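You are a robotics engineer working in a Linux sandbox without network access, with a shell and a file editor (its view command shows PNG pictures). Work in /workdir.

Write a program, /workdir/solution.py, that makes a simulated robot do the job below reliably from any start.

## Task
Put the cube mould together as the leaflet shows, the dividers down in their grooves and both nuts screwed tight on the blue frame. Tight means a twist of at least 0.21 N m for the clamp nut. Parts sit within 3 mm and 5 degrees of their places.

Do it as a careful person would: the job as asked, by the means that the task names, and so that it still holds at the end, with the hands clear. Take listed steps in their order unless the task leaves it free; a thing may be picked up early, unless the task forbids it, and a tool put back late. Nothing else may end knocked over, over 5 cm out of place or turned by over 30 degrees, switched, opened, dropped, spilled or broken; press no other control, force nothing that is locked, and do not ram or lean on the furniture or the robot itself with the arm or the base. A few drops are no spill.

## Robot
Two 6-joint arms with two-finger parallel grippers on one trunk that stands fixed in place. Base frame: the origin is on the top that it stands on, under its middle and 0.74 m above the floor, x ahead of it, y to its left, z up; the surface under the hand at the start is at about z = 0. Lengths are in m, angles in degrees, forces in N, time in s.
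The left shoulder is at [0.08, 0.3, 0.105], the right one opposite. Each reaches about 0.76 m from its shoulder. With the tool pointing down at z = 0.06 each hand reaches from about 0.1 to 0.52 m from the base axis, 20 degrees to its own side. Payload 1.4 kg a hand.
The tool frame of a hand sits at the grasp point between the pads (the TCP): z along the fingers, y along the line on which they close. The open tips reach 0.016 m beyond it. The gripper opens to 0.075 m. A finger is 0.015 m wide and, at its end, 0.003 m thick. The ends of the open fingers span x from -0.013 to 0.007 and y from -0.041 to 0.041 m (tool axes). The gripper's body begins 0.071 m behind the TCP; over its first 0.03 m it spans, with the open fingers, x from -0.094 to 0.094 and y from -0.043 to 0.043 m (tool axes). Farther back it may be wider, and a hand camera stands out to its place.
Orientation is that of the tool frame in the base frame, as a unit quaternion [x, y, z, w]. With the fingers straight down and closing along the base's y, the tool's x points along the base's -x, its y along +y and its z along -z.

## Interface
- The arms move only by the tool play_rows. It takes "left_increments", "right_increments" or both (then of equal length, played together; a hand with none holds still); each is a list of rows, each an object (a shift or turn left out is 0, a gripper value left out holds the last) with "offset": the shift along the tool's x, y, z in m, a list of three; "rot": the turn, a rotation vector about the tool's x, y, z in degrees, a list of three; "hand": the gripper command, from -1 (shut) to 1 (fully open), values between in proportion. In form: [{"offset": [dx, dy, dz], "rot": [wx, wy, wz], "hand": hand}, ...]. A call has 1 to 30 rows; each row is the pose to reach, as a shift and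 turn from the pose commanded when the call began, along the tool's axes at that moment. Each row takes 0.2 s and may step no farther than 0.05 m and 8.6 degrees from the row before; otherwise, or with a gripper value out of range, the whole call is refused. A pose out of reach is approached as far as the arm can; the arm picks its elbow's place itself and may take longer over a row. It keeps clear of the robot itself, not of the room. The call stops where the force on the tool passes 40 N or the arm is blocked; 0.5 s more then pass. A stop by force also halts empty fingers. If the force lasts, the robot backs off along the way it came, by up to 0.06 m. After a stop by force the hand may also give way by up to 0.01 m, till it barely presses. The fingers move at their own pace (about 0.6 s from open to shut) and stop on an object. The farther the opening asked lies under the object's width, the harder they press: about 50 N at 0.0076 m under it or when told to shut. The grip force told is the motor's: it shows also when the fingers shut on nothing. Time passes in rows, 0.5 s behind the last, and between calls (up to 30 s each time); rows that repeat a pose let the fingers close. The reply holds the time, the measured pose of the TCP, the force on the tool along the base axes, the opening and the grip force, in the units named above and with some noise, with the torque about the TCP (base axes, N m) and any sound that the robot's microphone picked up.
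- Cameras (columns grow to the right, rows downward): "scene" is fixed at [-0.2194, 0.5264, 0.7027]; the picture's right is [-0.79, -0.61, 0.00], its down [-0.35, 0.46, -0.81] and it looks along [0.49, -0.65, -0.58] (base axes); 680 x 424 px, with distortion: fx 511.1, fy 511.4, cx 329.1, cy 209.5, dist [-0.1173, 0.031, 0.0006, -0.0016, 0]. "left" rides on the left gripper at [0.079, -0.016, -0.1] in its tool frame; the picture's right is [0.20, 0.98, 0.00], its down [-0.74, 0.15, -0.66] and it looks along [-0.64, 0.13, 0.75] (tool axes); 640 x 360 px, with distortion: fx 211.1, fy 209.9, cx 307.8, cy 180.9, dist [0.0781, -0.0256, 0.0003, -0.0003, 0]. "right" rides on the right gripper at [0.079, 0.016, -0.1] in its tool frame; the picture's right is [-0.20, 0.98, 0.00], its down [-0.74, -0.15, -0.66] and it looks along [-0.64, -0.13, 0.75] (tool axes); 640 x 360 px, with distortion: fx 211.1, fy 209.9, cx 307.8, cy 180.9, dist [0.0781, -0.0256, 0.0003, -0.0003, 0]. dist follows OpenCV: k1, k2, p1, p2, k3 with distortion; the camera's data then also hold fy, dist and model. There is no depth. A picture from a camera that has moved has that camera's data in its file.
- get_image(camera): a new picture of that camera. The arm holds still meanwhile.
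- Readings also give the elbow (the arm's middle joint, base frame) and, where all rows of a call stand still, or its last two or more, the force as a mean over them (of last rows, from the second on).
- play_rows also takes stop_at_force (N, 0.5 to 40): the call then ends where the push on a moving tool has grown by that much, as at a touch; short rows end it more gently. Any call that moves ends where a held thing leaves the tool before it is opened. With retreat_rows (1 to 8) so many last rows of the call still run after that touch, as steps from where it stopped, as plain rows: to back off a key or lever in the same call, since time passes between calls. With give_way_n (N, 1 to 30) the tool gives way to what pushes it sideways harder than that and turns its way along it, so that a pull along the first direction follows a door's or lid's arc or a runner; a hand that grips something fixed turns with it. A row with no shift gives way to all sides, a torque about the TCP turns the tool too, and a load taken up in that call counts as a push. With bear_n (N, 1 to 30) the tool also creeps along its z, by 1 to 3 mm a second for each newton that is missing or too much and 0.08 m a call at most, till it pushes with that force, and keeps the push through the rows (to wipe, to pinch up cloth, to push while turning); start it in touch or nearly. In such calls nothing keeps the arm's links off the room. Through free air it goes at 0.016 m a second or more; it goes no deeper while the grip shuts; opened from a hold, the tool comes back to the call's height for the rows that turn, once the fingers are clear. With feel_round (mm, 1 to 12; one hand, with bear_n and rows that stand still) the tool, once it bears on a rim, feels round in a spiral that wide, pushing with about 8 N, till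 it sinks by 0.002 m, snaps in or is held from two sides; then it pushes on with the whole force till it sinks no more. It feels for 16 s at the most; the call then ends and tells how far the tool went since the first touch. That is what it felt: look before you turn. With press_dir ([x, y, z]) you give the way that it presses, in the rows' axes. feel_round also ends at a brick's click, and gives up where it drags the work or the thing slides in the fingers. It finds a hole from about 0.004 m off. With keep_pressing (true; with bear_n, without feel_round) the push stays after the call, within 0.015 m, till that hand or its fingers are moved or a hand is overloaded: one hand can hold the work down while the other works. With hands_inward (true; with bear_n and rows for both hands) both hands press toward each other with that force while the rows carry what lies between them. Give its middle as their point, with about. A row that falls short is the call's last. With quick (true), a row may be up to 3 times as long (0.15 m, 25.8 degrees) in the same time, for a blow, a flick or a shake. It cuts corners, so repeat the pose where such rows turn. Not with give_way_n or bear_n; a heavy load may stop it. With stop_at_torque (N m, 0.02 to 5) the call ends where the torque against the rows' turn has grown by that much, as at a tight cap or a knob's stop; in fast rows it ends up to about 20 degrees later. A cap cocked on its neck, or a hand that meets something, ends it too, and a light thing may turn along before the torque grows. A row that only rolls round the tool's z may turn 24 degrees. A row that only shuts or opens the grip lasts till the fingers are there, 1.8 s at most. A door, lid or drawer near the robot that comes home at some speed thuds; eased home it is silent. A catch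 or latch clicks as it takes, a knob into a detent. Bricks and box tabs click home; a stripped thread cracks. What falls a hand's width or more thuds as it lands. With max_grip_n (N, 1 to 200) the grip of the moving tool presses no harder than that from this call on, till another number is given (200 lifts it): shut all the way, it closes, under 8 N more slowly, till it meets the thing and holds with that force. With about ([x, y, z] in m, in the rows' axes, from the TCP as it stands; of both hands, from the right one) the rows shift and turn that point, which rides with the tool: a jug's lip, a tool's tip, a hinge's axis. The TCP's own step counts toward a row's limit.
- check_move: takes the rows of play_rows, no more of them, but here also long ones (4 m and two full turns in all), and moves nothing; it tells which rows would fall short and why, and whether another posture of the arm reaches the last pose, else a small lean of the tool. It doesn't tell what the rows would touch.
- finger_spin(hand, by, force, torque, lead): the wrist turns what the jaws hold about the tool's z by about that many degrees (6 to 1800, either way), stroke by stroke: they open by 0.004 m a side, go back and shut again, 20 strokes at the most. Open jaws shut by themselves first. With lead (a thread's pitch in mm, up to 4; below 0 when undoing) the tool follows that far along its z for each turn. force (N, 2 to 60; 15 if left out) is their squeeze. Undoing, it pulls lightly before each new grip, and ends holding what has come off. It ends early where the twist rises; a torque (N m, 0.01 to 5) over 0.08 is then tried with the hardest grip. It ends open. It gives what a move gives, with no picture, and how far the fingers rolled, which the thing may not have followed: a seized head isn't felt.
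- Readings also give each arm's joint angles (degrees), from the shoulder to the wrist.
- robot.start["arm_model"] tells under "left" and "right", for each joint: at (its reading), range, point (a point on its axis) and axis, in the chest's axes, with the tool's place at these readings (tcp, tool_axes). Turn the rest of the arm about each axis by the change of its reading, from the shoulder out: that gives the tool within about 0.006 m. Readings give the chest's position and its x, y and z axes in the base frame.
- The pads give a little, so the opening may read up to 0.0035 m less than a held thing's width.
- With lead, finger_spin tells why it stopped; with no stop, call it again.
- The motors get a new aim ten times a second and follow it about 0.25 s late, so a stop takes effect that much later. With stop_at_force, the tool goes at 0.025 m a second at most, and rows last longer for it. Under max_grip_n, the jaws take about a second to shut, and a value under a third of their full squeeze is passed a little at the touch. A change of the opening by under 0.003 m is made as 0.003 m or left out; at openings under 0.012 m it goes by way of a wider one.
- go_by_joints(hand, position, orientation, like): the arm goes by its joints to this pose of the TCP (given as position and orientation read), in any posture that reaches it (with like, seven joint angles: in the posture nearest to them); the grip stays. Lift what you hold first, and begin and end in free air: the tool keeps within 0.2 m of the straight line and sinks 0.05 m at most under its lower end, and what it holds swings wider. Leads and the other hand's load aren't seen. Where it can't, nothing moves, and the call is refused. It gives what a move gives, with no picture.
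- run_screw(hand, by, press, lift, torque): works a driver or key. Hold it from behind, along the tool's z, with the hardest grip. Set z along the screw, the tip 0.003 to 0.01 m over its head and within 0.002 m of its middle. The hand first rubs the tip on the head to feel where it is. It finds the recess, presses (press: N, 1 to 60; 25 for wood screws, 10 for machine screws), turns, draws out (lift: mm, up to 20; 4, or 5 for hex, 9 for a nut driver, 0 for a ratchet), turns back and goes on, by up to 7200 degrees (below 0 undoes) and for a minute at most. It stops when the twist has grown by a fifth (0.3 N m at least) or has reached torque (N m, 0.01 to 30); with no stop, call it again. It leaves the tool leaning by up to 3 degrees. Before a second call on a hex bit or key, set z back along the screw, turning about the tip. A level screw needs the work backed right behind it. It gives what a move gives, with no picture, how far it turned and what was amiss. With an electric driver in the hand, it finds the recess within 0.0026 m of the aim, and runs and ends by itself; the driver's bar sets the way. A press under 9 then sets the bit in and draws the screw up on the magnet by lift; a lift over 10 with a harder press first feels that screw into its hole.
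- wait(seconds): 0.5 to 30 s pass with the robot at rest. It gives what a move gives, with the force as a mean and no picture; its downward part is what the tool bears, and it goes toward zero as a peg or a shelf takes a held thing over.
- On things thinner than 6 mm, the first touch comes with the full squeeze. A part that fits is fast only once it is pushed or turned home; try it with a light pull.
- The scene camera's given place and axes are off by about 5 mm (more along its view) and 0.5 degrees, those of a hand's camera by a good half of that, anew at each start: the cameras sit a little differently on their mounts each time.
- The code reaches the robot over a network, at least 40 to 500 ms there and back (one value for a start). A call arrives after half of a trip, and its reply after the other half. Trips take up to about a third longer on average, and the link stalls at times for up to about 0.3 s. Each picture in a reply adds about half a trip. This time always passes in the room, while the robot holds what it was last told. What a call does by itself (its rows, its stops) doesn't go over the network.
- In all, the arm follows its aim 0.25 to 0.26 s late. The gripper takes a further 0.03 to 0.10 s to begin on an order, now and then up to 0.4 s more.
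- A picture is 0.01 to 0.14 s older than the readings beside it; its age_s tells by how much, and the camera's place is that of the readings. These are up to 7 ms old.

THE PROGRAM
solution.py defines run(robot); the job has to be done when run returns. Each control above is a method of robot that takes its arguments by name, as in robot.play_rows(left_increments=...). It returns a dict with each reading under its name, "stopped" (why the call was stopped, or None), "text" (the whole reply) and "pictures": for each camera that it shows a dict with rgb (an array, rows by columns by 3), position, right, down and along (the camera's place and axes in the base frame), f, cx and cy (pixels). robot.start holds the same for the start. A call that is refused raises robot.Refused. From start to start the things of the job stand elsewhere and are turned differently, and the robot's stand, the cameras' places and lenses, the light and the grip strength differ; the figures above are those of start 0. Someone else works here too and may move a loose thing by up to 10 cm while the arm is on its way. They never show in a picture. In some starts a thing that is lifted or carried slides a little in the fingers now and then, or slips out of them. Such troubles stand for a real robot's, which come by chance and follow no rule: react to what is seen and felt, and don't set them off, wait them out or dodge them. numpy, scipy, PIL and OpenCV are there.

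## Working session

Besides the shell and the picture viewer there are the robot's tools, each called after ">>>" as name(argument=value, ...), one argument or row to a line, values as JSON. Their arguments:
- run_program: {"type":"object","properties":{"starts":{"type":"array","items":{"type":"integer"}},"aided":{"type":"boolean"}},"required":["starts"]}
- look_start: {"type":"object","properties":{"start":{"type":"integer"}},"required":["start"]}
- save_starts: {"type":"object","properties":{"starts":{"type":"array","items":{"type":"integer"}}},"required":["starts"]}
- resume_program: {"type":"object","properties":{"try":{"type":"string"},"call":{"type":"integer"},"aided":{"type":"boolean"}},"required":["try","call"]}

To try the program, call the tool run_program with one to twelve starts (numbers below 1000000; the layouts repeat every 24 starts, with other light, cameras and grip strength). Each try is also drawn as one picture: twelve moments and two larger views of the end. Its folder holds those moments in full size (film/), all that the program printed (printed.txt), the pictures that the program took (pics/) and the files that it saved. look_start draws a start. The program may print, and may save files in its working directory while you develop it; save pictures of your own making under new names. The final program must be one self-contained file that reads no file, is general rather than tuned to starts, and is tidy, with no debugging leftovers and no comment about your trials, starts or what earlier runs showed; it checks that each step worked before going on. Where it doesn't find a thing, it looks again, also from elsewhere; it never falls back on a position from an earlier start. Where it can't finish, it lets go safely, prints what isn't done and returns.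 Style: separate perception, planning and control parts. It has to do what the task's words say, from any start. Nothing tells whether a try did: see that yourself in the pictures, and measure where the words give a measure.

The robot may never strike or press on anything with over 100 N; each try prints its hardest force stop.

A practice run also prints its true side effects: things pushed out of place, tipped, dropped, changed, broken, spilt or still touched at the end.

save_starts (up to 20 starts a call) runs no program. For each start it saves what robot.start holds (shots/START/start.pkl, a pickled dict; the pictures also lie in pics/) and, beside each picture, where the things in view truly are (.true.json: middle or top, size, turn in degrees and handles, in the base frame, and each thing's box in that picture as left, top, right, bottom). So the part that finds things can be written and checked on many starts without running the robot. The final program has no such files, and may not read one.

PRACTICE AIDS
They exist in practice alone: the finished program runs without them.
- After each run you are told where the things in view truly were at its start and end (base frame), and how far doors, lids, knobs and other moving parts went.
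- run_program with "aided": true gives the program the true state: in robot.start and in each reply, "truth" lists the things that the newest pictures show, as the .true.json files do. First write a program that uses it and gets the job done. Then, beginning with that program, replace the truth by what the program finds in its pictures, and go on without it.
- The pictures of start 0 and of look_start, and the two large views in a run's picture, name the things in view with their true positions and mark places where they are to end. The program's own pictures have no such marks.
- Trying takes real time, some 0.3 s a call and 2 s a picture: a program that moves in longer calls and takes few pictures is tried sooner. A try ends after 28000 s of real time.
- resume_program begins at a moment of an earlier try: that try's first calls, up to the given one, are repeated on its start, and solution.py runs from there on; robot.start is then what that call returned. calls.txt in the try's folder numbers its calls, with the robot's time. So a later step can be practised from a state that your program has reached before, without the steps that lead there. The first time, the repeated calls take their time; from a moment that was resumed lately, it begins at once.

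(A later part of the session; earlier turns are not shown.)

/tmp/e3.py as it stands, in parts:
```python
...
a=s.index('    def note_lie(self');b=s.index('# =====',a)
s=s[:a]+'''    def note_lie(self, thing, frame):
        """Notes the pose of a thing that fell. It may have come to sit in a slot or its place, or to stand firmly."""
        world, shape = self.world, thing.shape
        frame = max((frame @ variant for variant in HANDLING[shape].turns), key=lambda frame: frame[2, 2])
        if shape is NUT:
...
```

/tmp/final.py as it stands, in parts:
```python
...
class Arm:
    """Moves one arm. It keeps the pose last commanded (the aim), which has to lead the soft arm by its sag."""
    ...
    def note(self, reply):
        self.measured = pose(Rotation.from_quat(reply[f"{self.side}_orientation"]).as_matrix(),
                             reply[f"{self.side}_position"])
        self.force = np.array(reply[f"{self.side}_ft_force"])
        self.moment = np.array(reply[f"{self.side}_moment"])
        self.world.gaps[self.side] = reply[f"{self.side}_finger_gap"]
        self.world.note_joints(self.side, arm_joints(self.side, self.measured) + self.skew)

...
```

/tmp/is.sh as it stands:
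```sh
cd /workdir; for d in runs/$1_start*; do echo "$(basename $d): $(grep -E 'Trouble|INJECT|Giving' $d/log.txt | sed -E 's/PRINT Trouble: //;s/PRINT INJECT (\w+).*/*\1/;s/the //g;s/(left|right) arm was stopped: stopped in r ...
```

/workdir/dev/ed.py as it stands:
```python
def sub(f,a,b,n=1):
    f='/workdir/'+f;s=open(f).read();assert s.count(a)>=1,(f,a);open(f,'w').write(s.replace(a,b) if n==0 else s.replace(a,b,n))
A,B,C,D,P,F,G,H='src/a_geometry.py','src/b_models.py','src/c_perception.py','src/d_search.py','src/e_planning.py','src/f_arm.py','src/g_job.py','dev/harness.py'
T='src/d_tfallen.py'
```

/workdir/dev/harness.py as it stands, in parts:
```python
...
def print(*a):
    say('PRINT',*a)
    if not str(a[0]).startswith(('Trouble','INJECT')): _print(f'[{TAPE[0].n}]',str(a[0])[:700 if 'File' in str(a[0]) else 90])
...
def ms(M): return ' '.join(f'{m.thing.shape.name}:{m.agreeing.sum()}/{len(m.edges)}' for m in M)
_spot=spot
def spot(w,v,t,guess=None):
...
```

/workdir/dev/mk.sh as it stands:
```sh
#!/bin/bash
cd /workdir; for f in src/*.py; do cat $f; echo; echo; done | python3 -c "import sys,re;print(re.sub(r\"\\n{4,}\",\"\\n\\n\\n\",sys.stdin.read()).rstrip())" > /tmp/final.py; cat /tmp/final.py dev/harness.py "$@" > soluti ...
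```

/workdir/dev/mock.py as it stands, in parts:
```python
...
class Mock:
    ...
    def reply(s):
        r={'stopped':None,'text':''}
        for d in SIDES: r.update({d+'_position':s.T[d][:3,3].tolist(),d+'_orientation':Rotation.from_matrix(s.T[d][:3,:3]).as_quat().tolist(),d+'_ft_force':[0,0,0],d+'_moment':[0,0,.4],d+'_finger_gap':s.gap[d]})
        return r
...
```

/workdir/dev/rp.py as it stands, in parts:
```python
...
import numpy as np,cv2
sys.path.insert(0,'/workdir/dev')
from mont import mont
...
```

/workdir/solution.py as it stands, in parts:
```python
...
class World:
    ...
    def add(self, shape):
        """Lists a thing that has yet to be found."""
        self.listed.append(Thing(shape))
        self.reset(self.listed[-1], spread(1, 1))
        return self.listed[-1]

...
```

>>> run_program(
  starts=[25,27,28,30,32,34,37,39,41,43,45,46],
  aided=true,
)

```text
start 25: the program ran to its end; ended at 782 s after 425 calls; force stops 0; side effects: none; picture: runs/050_start25/film.png
truly, at the start (base frame, m): mould base middle [0.333, -0.265, 0.047], turned 133.0 degrees; grooved wall middle [0.503, 0.125, 0.025], turned -15.0 degrees; grooved wall middle [0.138, 0.014, 0.025], turned -99.0 degrees; mould divider middle [0.178, -0.46, 0.035], turned -67.0 degrees; mould divider middle [0.195, -0.5, 0.035], turned -67.0 degrees; mould divider middle [0.213, -0.541, 0.035], turned -67.0 degrees; mould divider middle [0.23, -0.581, 0.035], turned -67.0 degrees; filling frame middle [0.377, -0.597, 0.006], turned -72.0 degrees; clamp nut middle [0.451, -0.045, 0.008], turned -11.0 degrees; clamp nut middle [0.341, -0.022, 0.008], turned 24.0 degrees; leaflet middle [0.604, -0.25, 0.133], turned -90.0 degrees; divider holder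 middle [0.204, -0.52, 0.011], turned -67.0 degrees
truly, at the end (base frame, m): mould base middle [0.333, -0.265, 0.047], turned 133.0 degrees; grooved wall middle [0.358, -0.242, 0.037], turned -47.0 degrees; grooved wall middle [0.31, -0.287, 0.037], turned 133.0 degrees; mould divider middle [0.353, -0.286, 0.037], turned -47.0 degrees; mould divider middle [0.277, -0.203, 0.037], turned -47.0 degrees; mould divider middle [0.315, -0.244, 0.037], turned -47.0 degrees; mould divider middle [0.391, -0.327, 0.037], turned -47.0 degrees; filling frame middle [0.333, -0.265, 0.068], turned -47.0 degrees; clamp nut middle [0.415, -0.353, 0.09], turned -22.0 degrees; clamp nut middle [0.252, -0.177, 0.09], turned 58.0 degrees; divider holder middle [0.204, -0.52, 0.011], turned -67.0 degrees
[425] The mould is assembled.

start 27: the program ran to its end; ended at 1409 s after 672 calls; force stops 0; side effects: none; picture: runs/050_start27/film.png
truly, at the start (base frame, m): mould base middle [0.274, -0.324, 0.047], turned 8.0 degrees; grooved wall middle [0.444, 0.089, 0.025], turned -39.0 degrees; grooved wall middle [0.145, 0.009, 0.025], turned -70.0 degrees; mould divider middle [0.197, -0.505, 0.035], turned -66.0 degrees; mould divider middle [0.215, -0.546, 0.035], turned -66.0 degrees; mould divider middle [0.233, -0.586, 0.035], turned -66.0 degrees; filling frame middle [0.528, -0.602, 0.006], turned -39.0 degrees; clamp nut middle [0.38, -0.145, 0.008], turned -175.0 degrees; clamp nut middle [0.386, -0.196, 0.008], turned 111.0 degrees; leaflet middle [0.604, -0.253, 0.133], turned -88.0 degrees; divider holder middle [0.206, -0.525, 0.011], turned -66.0 degrees
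truly, at the end (base frame, m): mould base middle [0.274, -0.324, 0.047], turned 8.0 degrees; grooved wall middle [0.269, -0.291, 0.037], turned 8.0 degrees; grooved wall middle [0.279, -0.356, 0.037], turned -172.0 degrees; mould divider middle [0.357, -0.312, 0.037], turned -172.0 degrees; mould divider middle [0.302, -0.32, 0.037], turned -172.0 degrees; mould divider middle [0.246, -0.328, 0.037], turned -172.0 degrees; mould divider middle [0.19, -0.335, 0.037], turned -172.0 degrees; filling frame middle [0.273, -0.324, 0.068], turned 8.0 degrees; clamp nut middle [0.392, -0.307, 0.09], turned 139.0 degrees; clamp nut middle [0.155, -0.341, 0.09], turned 59.0 degrees; divider holder middle [0.206, -0.525, 0.011], turned -66.0 degrees
[672] The mould is assembled.

start 28: the program ran to its end; ended at 1377 s after 615 calls; force stops 0; side effects: cm frame was dropped, not set down; cm nut0 was dropped, not set down; cm divider1 was dropped, not set down; picture: runs/050_start28/film.png
truly, at the start (base frame, m): mould base middle [0.238, -0.1, 0.047], turned 157.0 degrees; grooved wall middle [0.351, 0.144, 0.025], turned -119.0 degrees; grooved wall middle [0.229, 0.213, 0.025], turned 104.0 degrees; mould divider middle [0.256, -0.283, 0.035], turned -81.0 degrees; mould divider middle [0.263, -0.326, 0.035], turned -81.0 degrees; mould divider middle [0.27, -0.37, 0.035], turned -81.0 degrees; mould divider middle [0.276, -0.413, 0.035], turned -81.0 degrees; filling frame middle [0.42, -0.514, 0.006], turned -176.0 degrees; clamp nut middle [0.091, 0.128, 0.008], turned 178.0 degrees; divider holder middle [0.266, -0.348, 0.011], turned -81.0 degrees; leaflet middle [0.546, -0.078, 0.133], turned -93.0 degrees
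truly, at the end (base frame, m): mould base middle [0.238, -0.1, 0.047], turned 157.0 degrees; grooved wall middle [0.251, -0.07, 0.037], turned -23.0 degrees; grooved wall middle [0.225, -0.131, 0.037], turned 157.0 degrees; mould divider middle [0.212, -0.089, 0.037], turned -24.0 degrees; mould divider middle [0.263, -0.111, 0.037], turned -24.0 degrees; mould divider middle [0.315, -0.133, 0.037], turned -24.0 degrees; filling frame middle [0.238, -0.101, 0.068], turned 157.0 degrees; clamp nut middle [0.128, -0.053, 0.09], turned 104.0 degrees; clamp nut middle [0.348, -0.148, 0.09], turned 114.0 degrees; divider holder middle [0.266, -0.343, 0.011], turned -79.0 degrees
[615] The mould is assembled.

start 30: the program ran to its end; ended at 850 s after 441 calls; force stops 0; side effects: none; picture: runs/050_start30/film.png
truly, at the start (base frame, m): mould base middle [0.255, -0.07, 0.047], turned -76.0 degrees; grooved wall middle [0.405, 0.237, 0.025], turned 169.0 degrees; grooved wall middle [0.231, 0.258, 0.025], turned -88.0 degrees; mould divider middle [0.231, -0.303, 0.035], turned -113.0 degrees; mould divider middle [0.213, -0.343, 0.035], turned -113.0 degrees; mould divider middle [0.196, -0.384, 0.035], turned -113.0 degrees; mould divider middle [0.179, -0.424, 0.035], turned -113.0 degrees; filling frame middle [0.504, -0.424, 0.006], turned -143.0 degrees; clamp nut middle [0.156, 0.138, 0.008], turned -92.0 degrees; clamp nut middle [0.387, -0.049, 0.008], turned -168.0 degrees; divider holder middle [0.205, -0.364, 0.011], turned -113.0 degrees; leaflet middle [0.605, -0.058, 0.133], turned -89.0 degrees
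truly, at the end (base frame, m): mould base middle [0.255, -0.07, 0.047], turned -76.0 degrees; grooved wall middle [0.223, -0.078, 0.037], turned 105.0 degrees; grooved wall middle [0.287, -0.061, 0.037], turned -75.0 degrees; mould divider middle [0.276, -0.151, 0.037], turned -75.0 degrees; mould divider middle [0.262, -0.097, 0.037], turned -75.0 degrees; mould divider middle [0.247, -0.042, 0.037], turned -75.0 degrees; filling frame middle [0.255, -0.07, 0.068], turned -75.0 degrees; clamp nut middle [0.225, 0.047, 0.09], turned -149.0 degrees; clamp nut middle [0.285, -0.186, 0.09], turned 157.0 degrees; divider holder middle [0.205, -0.364, 0.011], turned -113.0 degrees
[441] The mould is assembled.

start 32: the program ran to its end; ended at 1323 s after 633 calls; force stops 0; side effects: none; picture: runs/050_start32/film.png
truly, at the start (base frame, m): mould base middle [0.242, 0.115, 0.047], turned 160.0 degrees; grooved wall middle [0.449, 0.169, 0.025], turned 97.0 degrees; grooved wall middle [0.253, 0.383, 0.025], turned 4.0 degrees; mould divider middle [0.26, -0.171, 0.035], turned -90.0 degrees; mould divider middle [0.261, -0.215, 0.035], turned -90.0 degrees; mould divider middle [0.261, -0.259, 0.035], turned -90.0 degrees; mould divider middle [0.261, -0.303, 0.035], turned -90.0 degrees; filling frame middle [0.456, -0.366, 0.006], turned 138.0 degrees; clamp nut middle [0.506, 0.409, 0.008], turned 156.0 degrees; clamp nut middle [0.361, 0.312, 0.008], turned 3.0 degrees; divider holder middle [0.261, -0.237, 0.011], turned -90.0 degrees; leaflet middle [0.601, 0.147, 0.133], turned -88.0 degrees
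truly, at the end (base frame, m): mould base middle [0.242, 0.115, 0.047], turned 160.0 degrees; grooved wall middle [0.23, 0.084, 0.037], turned 160.0 degrees; grooved wall middle [0.253, 0.146, 0.037], turned -20.0 degrees; mould divider middle [0.321, 0.086, 0.037], turned -20.0 degrees; mould divider middle [0.268, 0.105, 0.037], turned -21.0 degrees; mould divider middle [0.215, 0.124, 0.037], turned -21.0 degrees; filling frame middle [0.241, 0.115, 0.068], turned 160.0 degrees; clamp nut middle [0.13, 0.156, 0.09], turned 75.0 degrees; clamp nut middle [0.355, 0.073, 0.09], turned 105.0 degrees; divider holder middle [0.261, -0.237, 0.011], turned -90.0 degrees
[633] The mould is assembled.

start 34: the program ran to its end; ended at 1356 s after 607 calls; force stops 0; side effects: none; picture: runs/050_start34/film.png
truly, at the start (base frame, m): mould base middle [0.295, -0.058, 0.047], turned 72.0 degrees; grooved wall middle [0.42, 0.206, 0.025], turned 89.0 degrees; grooved wall middle [0.217, 0.229, 0.025], turned -106.0 degrees; mould divider middle [0.264, -0.302, 0.035], turned -95.0 degrees; mould divider middle [0.26, -0.346, 0.035], turned -95.0 degrees; mould divider middle [0.257, -0.39, 0.035], turned -95.0 degrees; mould divider middle [0.253, -0.433, 0.035], turned -95.0 degrees; filling frame middle [0.468, -0.38, 0.006], turned -3.0 degrees; clamp nut middle [0.309, 0.149, 0.008], turned 120.0 degrees; clamp nut middle [0.546, 0.235, 0.008], turned 31.0 degrees; divider holder middle [0.259, -0.368, 0.011], turned -95.0 degrees; leaflet middle [0.572, -0.098, 0.133], turned -92.0 degrees
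truly, at the end (base frame, m): mould base middle [0.295, -0.058, 0.047], turned 72.0 degrees; grooved wall middle [0.264, -0.049, 0.037], turned 72.0 degrees; grooved wall middle [0.327, -0.068, 0.037], turned -108.0 degrees; mould divider middle [0.27, -0.139, 0.037], turned -107.0 degrees; mould divider middle [0.286, -0.085, 0.037], turned -107.0 degrees; mould divider middle [0.304, -0.032, 0.037], turned 73.0 degrees; mould divider middle [0.321, 0.022, 0.037], turned -108.0 degrees; filling frame middle [0.295, -0.059, 0.068], turned 73.0 degrees; clamp nut middle [0.259, -0.173, 0.09], turned -74.0 degrees; clamp nut middle [0.332, 0.056, 0.09], turned -135.0 degrees; divider holder middle [0.258, -0.367, 0.011], turned -95.0 degrees
[607] The mould is assembled.

start 37: the program ran to its end; ended at 1198 s after 581 calls; force stops 0; side effects: none; picture: runs/050_start37/film.png
truly, at the start (base frame, m): mould base middle [0.336, -0.172, 0.047], turned -49.0 degrees; grooved wall middle [0.173, 0.064, 0.025], turned 144.0 degrees; grooved wall middle [0.182, -0.181, 0.025], turned 141.0 degrees; mould divider middle [0.397, -0.432, 0.035], turned -51.0 degrees; mould divider middle [0.425, -0.466, 0.035], turned -51.0 degrees; mould divider middle [0.452, -0.501, 0.035], turned -51.0 degrees; mould divider middle [0.48, -0.535, 0.035], turned -51.0 degrees; filling frame middle [0.642, -0.377, 0.006], turned 14.0 degrees; clamp nut middle [0.388, -0.037, 0.008], turned -75.0 degrees; clamp nut middle [0.517, -0.172, 0.008], turned -2.0 degrees; leaflet middle [0.533, 0.038, 0.133], turned -45.0 degrees; divider holder middle [0.438, -0.483, 0.011], turned -51.0 degrees
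truly, at the end (base frame, m): mould base middle [0.336, -0.172, 0.047], turned -49.0 degrees; grooved wall middle [0.311, -0.194, 0.037], turned 131.0 degrees; grooved wall middle [0.361, -0.151, 0.037], turned -49.0 degrees; mould divider middle [0.391, -0.236, 0.037], turned -49.0 degrees; mould divider middle [0.317, -0.152, 0.037], turned -49.0 degrees; mould divider middle [0.354, -0.194, 0.037], turned -48.0 degrees; filling frame middle [0.335, -0.172, 0.068], turned -49.0 degrees; clamp nut middle [0.257, -0.082, 0.09], turned -61.0 degrees; clamp nut middle [0.415, -0.263, 0.09], turned -134.0 degrees; divider holder middle [0.437, -0.483, 0.011], turned -51.0 degrees
[581] The mould is assembled.

start 39: the program ran to its end; ended at 941 s after 460 calls; force stops 0; side effects: none; picture: runs/050_start39/film.png
truly, at the start (base frame, m): mould base middle [0.348, -0.046, 0.047], turned 71.0 degrees; grooved wall middle [0.378, 0.343, 0.025], turned -173.0 degrees; grooved wall middle [0.05, 0.098, 0.025], turned -172.0 degrees; mould divider middle [0.246, -0.265, 0.035], turned -89.0 degrees; mould divider middle [0.247, -0.309, 0.035], turned -89.0 degrees; mould divider middle [0.248, -0.353, 0.035], turned -89.0 degrees; mould divider middle [0.249, -0.397, 0.035], turned -89.0 degrees; filling frame middle [0.386, -0.367, 0.006], turned 93.0 degrees; clamp nut middle [0.462, 0.202, 0.008], turned 171.0 degrees; clamp nut middle [0.192, -0.173, 0.008], turned -149.0 degrees; divider holder middle [0.247, -0.331, 0.011], turned -89.0 degrees; leaflet middle [0.592, -0.046, 0.133], turned -90.0 degrees
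truly, at the end (base frame, m): mould base middle [0.348, -0.046, 0.047], turned 71.0 degrees; grooved wall middle [0.317, -0.035, 0.037], turned 71.0 degrees; grooved wall middle [0.38, -0.057, 0.037], turned -109.0 degrees; mould divider middle [0.321, -0.125, 0.037], turned -109.0 degrees; mould divider middle [0.339, -0.072, 0.037], turned -109.0 degrees; mould divider middle [0.357, -0.02, 0.037], turned -109.0 degrees; filling frame middle [0.348, -0.047, 0.068], turned -109.0 degrees; clamp nut middle [0.388, 0.067, 0.09], turned 16.0 degrees; clamp nut middle [0.309, -0.159, 0.09], turned -139.0 degrees; divider holder middle [0.247, -0.331, 0.011], turned -89.0 degrees
[460] The mould is assembled.

start 41: the program ran to its end; ended at 1052 s after 491 calls; force stops 0; side effects: none; picture: runs/050_start41/film.png
truly, at the start (base frame, m): mould base middle [0.241, -0.12, 0.047], turned 161.0 degrees; grooved wall middle [0.388, 0.213, 0.025], turned 70.0 degrees; grooved wall middle [0.215, 0.289, 0.025], turned 103.0 degrees; mould divider middle [0.237, -0.269, 0.035], turned -99.0 degrees; mould divider middle [0.23, -0.313, 0.035], turned -99.0 degrees; mould divider middle [0.223, -0.356, 0.035], turned -99.0 degrees; mould divider middle [0.216, -0.4, 0.035], turned -99.0 degrees; filling frame middle [0.461, -0.39, 0.006], turned 174.0 degrees; clamp nut middle [0.353, 0.047, 0.008], turned -42.0 degrees; clamp nut middle [0.23, 0.074, 0.008], turned 164.0 degrees; divider holder middle [0.226, -0.335, 0.011], turned -99.0 degrees; leaflet middle [0.557, -0.074, 0.133], turned -91.0 degrees
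truly, at the end (base frame, m): mould base middle [0.241, -0.12, 0.047], turned 161.0 degrees; grooved wall middle [0.252, -0.088, 0.037], turned -19.0 degrees; grooved wall middle [0.231, -0.151, 0.037], turned 161.0 degrees; mould divider middle [0.268, -0.129, 0.037], turned -18.0 degrees; mould divider middle [0.215, -0.11, 0.037], turned -18.0 degrees; mould divider middle [0.321, -0.147, 0.037], turned -18.0 degrees; filling frame middle [0.241, -0.12, 0.068], turned 161.0 degrees; clamp nut middle [0.355, -0.159, 0.09], turned -61.0 degrees; clamp nut middle [0.128, -0.081, 0.09], turned -136.0 degrees; divider holder middle [0.225, -0.334, 0.011], turned -100.0 degrees
[491] The mould is assembled.

start 43: the program ran to its end; ended at 1073 s after 522 calls; force stops 0; side effects: none; picture: runs/050_start43/film.png
truly, at the start (base frame, m): mould base middle [0.281, -0.268, 0.047], turned -160.0 degrees; grooved wall middle [0.383, 0.139, 0.025], turned -98.0 degrees; grooved wall middle [0.189, 0.023, 0.025], turned -97.0 degrees; mould divider middle [0.231, -0.449, 0.035], turned -117.0 degrees; mould divider middle [0.211, -0.488, 0.035], turned -117.0 degrees; mould divider middle [0.19, -0.527, 0.035], turned -117.0 degrees; mould divider middle [0.17, -0.566, 0.035], turned -117.0 degrees; filling frame middle [0.394, -0.562, 0.006], turned -109.0 degrees; clamp nut middle [0.351, -0.056, 0.008], turned -129.0 degrees; clamp nut middle [0.467, -0.294, 0.008], turned -154.0 degrees; divider holder middle [0.201, -0.508, 0.011], turned -117.0 degrees
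truly, at the end (base frame, m): mould base middle [0.282, -0.269, 0.047], turned -160.0 degrees; grooved wall middle [0.27, -0.238, 0.037], turned 20.0 degrees; grooved wall middle [0.293, -0.3, 0.037], turned -160.0 degrees; mould divider middle [0.256, -0.278, 0.037], turned -160.0 degrees; mould divider middle [0.308, -0.259, 0.037], turned 20.0 degrees; mould divider middle [0.36, -0.24, 0.037], turned -160.0 degrees; filling frame middle [0.281, -0.269, 0.068], turned 20.0 degrees; clamp nut middle [0.394, -0.227, 0.09], turned -178.0 degrees; clamp nut middle [0.169, -0.311, 0.09], turned -114.0 degrees; divider holder middle [0.195, -0.525, 0.011], turned -117.0 degrees
[522] The mould is assembled.

start 45: the program ran to its end; ended at 1357 s after 632 calls; force stops 0; side effects: none; picture: runs/050_start45/film.png
truly, at the start (base frame, m): mould base middle [0.288, -0.202, 0.047], turned -10.0 degrees; grooved wall middle [0.27, 0.242, 0.025], turned 80.0 degrees; grooved wall middle [0.117, 0.008, 0.025], turned -105.0 degrees; mould divider middle [0.235, -0.35, 0.035], turned -85.0 degrees; mould divider middle [0.238, -0.393, 0.035], turned -85.0 degrees; mould divider middle [0.242, -0.437, 0.035], turned -85.0 degrees; mould divider middle [0.245, -0.481, 0.035], turned -85.0 degrees; filling frame middle [0.447, -0.478, 0.006], turned 177.0 degrees; clamp nut middle [0.13, 0.238, 0.008], turned -20.0 degrees; clamp nut middle [0.4, 0.241, 0.008], turned 22.0 degrees; divider holder middle [0.24, -0.415, 0.011], turned -85.0 degrees
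truly, at the end (base frame, m): mould base middle [0.288, -0.202, 0.047], turned -10.0 degrees; grooved wall middle [0.294, -0.169, 0.037], turned -10.0 degrees; grooved wall middle [0.282, -0.235, 0.037], turned 170.0 degrees; mould divider middle [0.371, -0.217, 0.037], turned -10.0 degrees; mould divider middle [0.315, -0.207, 0.037], turned -10.0 degrees; mould divider middle [0.26, -0.197, 0.037], turned -10.0 degrees; filling frame middle [0.288, -0.202, 0.068], turned 170.0 degrees; clamp nut middle [0.406, -0.223, 0.09], turned 3.0 degrees; clamp nut middle [0.17, -0.181, 0.09], turned -41.0 degrees; divider holder middle [0.24, -0.415, 0.011], turned -86.0 degrees
[632] The mould is assembled.

start 46: the program ran to its end; ended at 1346 s after 559 calls; force stops 0; side effects: none; picture: runs/050_start46/film.png
truly, at the start (base frame, m): mould base middle [0.383, -0.26, 0.047], turned 91.0 degrees; grooved wall middle [0.355, 0.107, 0.025], turned 103.0 degrees; grooved wall middle [0.119, 0.084, 0.025], turned 78.0 degrees; mould divider middle [0.229, -0.388, 0.035], turned -92.0 degrees; mould divider middle [0.228, -0.432, 0.035], turned -92.0 degrees; mould divider middle [0.226, -0.476, 0.035], turned -92.0 degrees; mould divider middle [0.225, -0.52, 0.035], turned -92.0 degrees; filling frame middle [0.533, -0.52, 0.006], turned -157.0 degrees; clamp nut middle [0.274, -0.026, 0.008], turned 74.0 degrees; clamp nut middle [0.172, -0.151, 0.008], turned -121.0 degrees; divider holder middle [0.227, -0.454, 0.011], turned -92.0 degrees; leaflet middle [0.585, -0.107, 0.133], turned -85.0 degrees
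truly, at the end (base frame, m): mould base middle [0.383, -0.26, 0.047], turned 91.0 degrees; grooved wall middle [0.35, -0.26, 0.037], turned 91.0 degrees; grooved wall middle [0.416, -0.259, 0.037], turned -89.0 degrees; mould divider middle [0.385, -0.343, 0.037], turned -89.0 degrees; mould divider middle [0.382, -0.231, 0.037], turned -89.0 degrees; mould divider middle [0.381, -0.175, 0.037], turned -89.0 degrees; mould divider middle [0.384, -0.288, 0.037], turned -89.0 degrees; filling frame middle [0.382, -0.259, 0.068], turned 91.0 degrees; clamp nut middle [0.38, -0.14, 0.09], turned -155.0 degrees; clamp nut middle [0.385, -0.38, 0.09], turned 95.0 degrees; divider holder middle [0.228, -0.46, 0.011], turned -91.0 degrees
[559] The mould is assembled.
```

```bash
cd /workdir; bash /tmp/is.sh 050; grep -H SHOVE runs/050_start*/log.txt | cut -c1-160; grep -E "INJECT|SOUND" runs/050_start28/log.txt | cut -c1-150; dev/mk.sh; cp /tmp/final.py solution.py; cp /tmp/final.py dev/final_051.py; awk 'length>120' solution.py; grep -nE "open\(|pickle|truth|say\(|INJ" solution.py; python3 -m pyflakes solution.py 2>&1 | head; wc -l solution.py; diff dev/final_042.py solution.py
```

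```text
050_start25: [53] *wall;[82] SLIP;[304] *frame;[382] *nut;
050_start27: [149] *wall;[202] SLIP;[324] *divider;[383] SLIP;[505] *frame;[531] *frame;[584] SLIP;[608] SLIP;
050_start28: [125] *wall;[245] *divider;[430] *frame;[510] *nut;
050_start30: [109] *divider;[290] *frame;[315] *frame;[395] *nut;[414] nut moved;
050_start32: [133] *wall;[239] *divider;[468] *frame;[493] *frame;[568] *nut;
050_start34: [48] *wall;[75] wall was not gripped;[208] *divider;[415] *frame;[497] *nut;
050_start37: [111] *divider;[364] *frame;[392] *frame;[470] *nut;
050_start39: [65] *wall;[151] *divider;[305] *frame;[333] *frame;[415] *nut;[434] nut moved;
050_start41: [65] *wall;[148] *divider;[359] *frame;[443] *nut;
050_start43: [47] *wall;[179] *divider;[376] *frame;[405] *frame;[455] *nut;
050_start45: [95] *wall;[192] SLIP;[339] *frame;[391] *nut;[487] SLIP;
050_start46: [50] *wall;[186] *divider;[216] right arm cannot reach there;[342] *frame;[368] SLIP;[424] *nut;
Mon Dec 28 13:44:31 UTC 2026
[125] PRINT INJECT wall (0.295,-0.086,0.096,-123)
[245] SOUND ['heard: thud']
[245] PRINT INJECT divider (0.239,-0.177,0.116,-27)
[430] SOUND ['heard: thud']
[430] PRINT INJECT frame (0.273,-0.408,0.171,-154)
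[510] SOUND ['heard: thud']
[510] PRINT INJECT nut (0.251,0.212,0.164,104)
python3.13: No module named pyflakes
2815 solution.py
1201c1201
<         """For each pose: the sum of the signs over the pixels that the thing would show in, and their number."""
---
>         """For each pose, three sums over the thing's pixels: of the sign that fits, of both signs' mean, and of 1."""
1216c1216
<         return np.array([(areas * np.where(skyward, upper, lower)).sum(1), areas.sum(1)])
---
>         return np.array([(areas * signs).sum(1) for signs in (np.where(skyward, upper, lower), (upper + lower) / 2, 1)])
1271,1274c1271,1274
< def mean_sign(sights, frame):
<     """How far the pictures speak for a pose (positive) or against it (negative)."""
<     signs, area = sum(sight.support(frame[None], *ROUNDS[-1][-2:])[:, 0] for sight in sights)
<     return signs / max(area, 500)
---
> def mean_signs(sights, frame):
>     """How far the pictures speak for a pose (positive) or against it (negative), with and without the shading."""
>     *signs, area = sum(sight.support(frame[None], *ROUNDS[-1][-2:])[:, 0] for sight in sights)
>     return np.divide(signs, max(area, 500))
1297c1297,1298
<     return rests[best] if mean_sign(sights, frames[best]) > (0.85 if shape is NUT else 0.22) else None
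---
>     enough = (0.85, 0.4) if shape is NUT else (0.22, np.inf)
>     return rests[best] if (mean_signs(sights, frames[best]) > enough).any() else None
1521c1522
<         return list(itertools.compress(self.turns, (pointing < -0.45) & (np.abs(closing) < 0.65)))
---
>         return list(itertools.compress(self.turns, (pointing < -0.45) & (np.abs(closing) < 0.72)))
1552c1553,1557
<     return Handling(FRAME.half_turns(), rail_grasps(0), rail_grasps(25, -25, 50, -50))
---
>     edge_spots = [(x * MM, 0, FRAME_WIDTH - 0.009, abs(x) / 10) for x in (0, 15, -15, 30, -30)]
>     rescues = rail_grasps(25, -25, 50, -50)
>     rescues += grasps_from_above(FRAME, Pinch(FRAME_HEIGHT, 0.036, 0.026), edge_spots, BOTH_WAYS,
>                                  (0, 15, -15, 30, -30, 42, -42), [ROLLED_BACK])
>     return Handling(FRAME.half_turns(), rail_grasps(0), rescues)
1568c1573
< LIFT, SAG, STAND_OFF = 0.042, 0.012, 0.09
---
> LIFT, SAG, STAND_OFF, SHOVE = 0.042, 0.012, 0.09, 0.06
1743c1748
<         world = planner.world
---
>         world, self.start_turn = planner.world, planner.start and planner.start.rating(giving)[1]
1779a1785,1817
> def shoving_ways(planner):
>     """The level directions in which a thing can slide without meeting another, each with a cost for where it ends."""
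>     world, thing = planner.world, planner.thing
>     for way in unit(np.c_[circle(1, corners=24), np.zeros(24)]):
>         frames = [shifted(world.pose(thing), share * SHOVE * way) for share in (0, 0.1, 0.3, 0.6, 1)]
>         rooms, end = list(map(planner.room_for, frames)), thing.shape.ground_point(frames[-1])
>         if (min(rooms) > min(rooms[0], 0.01) - 1.5 * MM
>                 and world.table.depth(balls(apply(frames[-1], thing.shape.solids.corners))) > 0.03):
>             yield way, 120 * (FAR - rooms[-1]) + 20 * abs(np.linalg.norm(end - FOOT[nearest_side(end)]) - 0.3)
> 
> 
> def plan_shove(world, thing, random):
>     """An arm, and where its shut fingers hover, begin and end to push a thing toward free room; or None."""
>     planner, shoves = Planner(world, thing), []
>     ways, points = list(shoving_ways(planner)), apply(world.pose(thing), thing.shape.balls[:, :3])
>     for index in random.integers(len(ways), size=6000) if ways else []:
>         (way, cost), point, side = ways[index], random.choice(points), str(random.choice(SIDES))
>         run_up, yaw, lean = random.uniform((0.012, -180, -45), (0.03, 180, 45))
>         start = tool_at(point - run_up * way - Z * 3 * MM, yaw, lean, 4 * MM, PAD_END)
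>         tools = [raised(start, LIFT), start, shifted(start, (run_up + SHOVE) * way)]
>         cost += reach_cost(world, side, tools) + (lean / 30) ** 2 + 15 * abs(np.cross(way, point - points.mean(0))[2])
>         if cost < np.inf:
>             shoves.append((cost, side, tools))
>     spaces, best = {side: Space(world, side, 0.0) for side in SIDES}, (np.inf, None)
>     for cost, side, (hover, start, end) in sorted(shoves, key=lambda shove: shove[0]):
>         for space, first, last in ((spaces[side], start, hover), (planner.space(side, 0.0), start, end)):
>             for share in np.linspace(0, 1, 7):
>                 cost += crowding_cost(space, [blend(first, last, share)]) / 2 if cost < best[0] else np.inf
>         if cost < best[0]:
>             best = cost, (side, hover, start, end)
>     return best[1]
> 
> 
2276a2315
> SUNK, PROUD = 4 * MM, 2.5 * MM
2361c2400
<         handover = not transfer and shape is WALL and plan_handover(world, things[0])
---
>         handover = not transfer and shape in (WALL, FRAME) and plan_handover(world, things[0])
2367a2407,2408
>             elif things[0].fallen and self.setbacks[things[0]] > 1:
>                 self.shove(things[0])
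2440c2481
<         elif mean_sign([Sight(world, view, thing, thing.shape.ground_point(was))], was) < -0.2:
---
>         elif mean_signs([Sight(world, view, thing, thing.shape.ground_point(was))], was)[0] < -0.2:
2458a2500,2515
>     def shove(self, thing):
>         """Pushes a thing that cannot be gripped as it lies toward free room. It then has to be looked for."""
>         plan = plan_shove(self.world, thing, self.random)
>         if not plan:
>             return self.lose(thing)
>         side, hover, start, end = plan
>         arm = self.bring(side, hover, 0.0)
>         arm.settle([hover], 2 * MM, 2)
>         self.lose(thing)
>         arm.settle([start], 2 * MM, 1)
>         if arm.tool[2, 3] < start[2, 3] + 0.008:
>             thing.local = shifted(thing.local, SHOVE * unit(end[:3, 3] - start[:3, 3]))
>             arm.trace([end], 0.006)
>             arm.trace([blend(end, start, 0.15)])
>         arm.rise(LIFT)
> 
2467c2524
<             self.take_up(thing, handover.giving, np.eye(4))
---
>             self.take_up(thing, handover.giving, handover.start_turn)
2551c2608
<                 self.check_base(view or arm.look(), [thing])
---
>                 self.note_misfit(thing, view or arm.look())
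2563c2620,2626
<         return not refuted(matches) and -4 * MM < miss[2] < 2.5 * MM and np.linalg.norm(miss[3:5]) < 3 * DEG
---
>         return not refuted(matches) and -SUNK < miss[2] < PROUD and np.linalg.norm(miss[3:5]) < 3 * DEG
> 
>     def note_misfit(self, thing, view):
>         """Notes how a thing lies that does not sit. A nut that has slid past the start of the thread is upside down."""
>         seen = not refuted(self.check_base(view, [thing]))
>         if seen and thing.shape is NUT and self.world.value(thing)[2] < -SUNK:
>             self.world.put(thing, None, self.seat_of(thing) @ NUT.lying(*UPSIDE_DOWN), spread(1, 1)).fallen = True
```

```bash
cd /workdir; python3 - <<'E'
import ast,re,collections
s=open('solution.py').read();t=ast.parse(s)
loads=collections.Counter()
for n in ast.walk(t):
    if isinstance(n,ast.Name) and isinstance(n.ctx,ast.Load): loads[n.id]+=1
    if isinstance(n,ast.Attribute) and isinstance(n.ctx,ast.Load): loads[n.attr]+=1
defs=set()
for n in ast.walk(t):
    if isinstance(n,(ast.FunctionDef,ast.ClassDef)): defs.add(n.name)
    if isinstance(n,ast.Name) and isinstance(n.ctx,ast.Store): defs.add(n.id)
    if isinstance(n,ast.Attribute) and isinstance(n.ctx,ast.Store): defs.add(n.attr)
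    if isinstance(n,(ast.Import,ast.ImportFrom)): defs|={a.asname or a.name for a in n.names}
print('unused',sorted(d for d in defs if not loads[d] and not d.startswith('_')))
for f in ast.walk(t):
    if isinstance(f,ast.FunctionDef):
        used={n.id for n in ast.walk(f) if isinstance(n,ast.Name) and isinstance(n.ctx,ast.Load)}
        st={n.id for n in ast.walk(f) if isinstance(n,ast.Name) and isinstance(n.ctx,ast.Store)}|{a.arg for a in f.args.args}
        u=[x for x in st-used if x not in('_','self')]
        if u: print(f.name,u)
E
grep -nE "^\s*#" solution.py | grep -v "=====" ; grep -n "print(" solution.py; grep -niE "trial|start [0-9]|earlier|debug|todo" solution.py
```

```text
unused ['force', 'run']
19:# Geometry
214:# Models: the arm
333:# Models: the things
336:# Mixes of red, green and blue, each counted against the table's wood, in which a thing stands out.
337:# "grey" is taken in proportion to the brightness, so that shadows do not show in it.
515:# Perception: pictures
597:# Perception: the estimate of the arms' errors and of the things' poses
611:# In pixels: the noise of one edge sample, and how much all edges of a thing may swell or shrink together.
883:# Perception: finding things on the table
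891:# By how much more of its edges a thing has to agree before it is taken to be turned half round.
1114:# Perception: the thing in a hand
1146:# Perception: a thing that has fallen and may lie in any way
1151:# Each round of the search: poses kept, steps, tries in a step, longest move, points on the thing, blur.
1302:# Planning: free space and routes
1438:# Planning: where to look from
1474:# Planning: grasps and transfers
1481:# The ways in which a thing may lie, as degrees about its x and y.
1848:# Control: one arm
2044:# Control: keeping track of the things
2047:# A thing that turns out to be farther than this from where it was thought to be calls for a new plan.
2308:# Control: the job
2132:                print(f"Trouble: {trouble}")
2367:                print(f"Trouble: {reason}")
2798:        print("Not done: " + "; ".join(undone) if undone else "The mould is assembled.")
2814:        print(f"Giving up: {reason}")
1292:            trials = jiggled(shape, np.repeat(frames, tries, axis=0), longest, random).reshape(-1, tries, 4, 4)
1293:            trials[:, 0] = frames
1294:            frames = trials[np.arange(len(frames)), rate(trials.reshape(-1, 4, 4)).reshape(-1, tries).argmax(1)]
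```

```bash
cd /workdir; python3 - <<'E'
import sys;sys.path.insert(0,'/workdir/dev')
from ed import *
sub(F,'''        self.force = np.array(reply[f"{self.side}_ft_force"])\n''','')
sub(H,"_spot=spot","""_note=Arm.note
def note(s,r): s.force=np.array(r[f'{s.side}_ft_force']);_note(s,r)
Arm.note=note
_spot=spot""")
E
dev/mk.sh; cp /tmp/final.py solution.py; cp /tmp/final.py dev/final_051.py; grep -n "\.force" solution.py; python3 -c "import solution"; rm -rf __pycache__; md5sum solution.py
```

```text
2596803124d39b2a54ed7a03743aa116  solution.py
```

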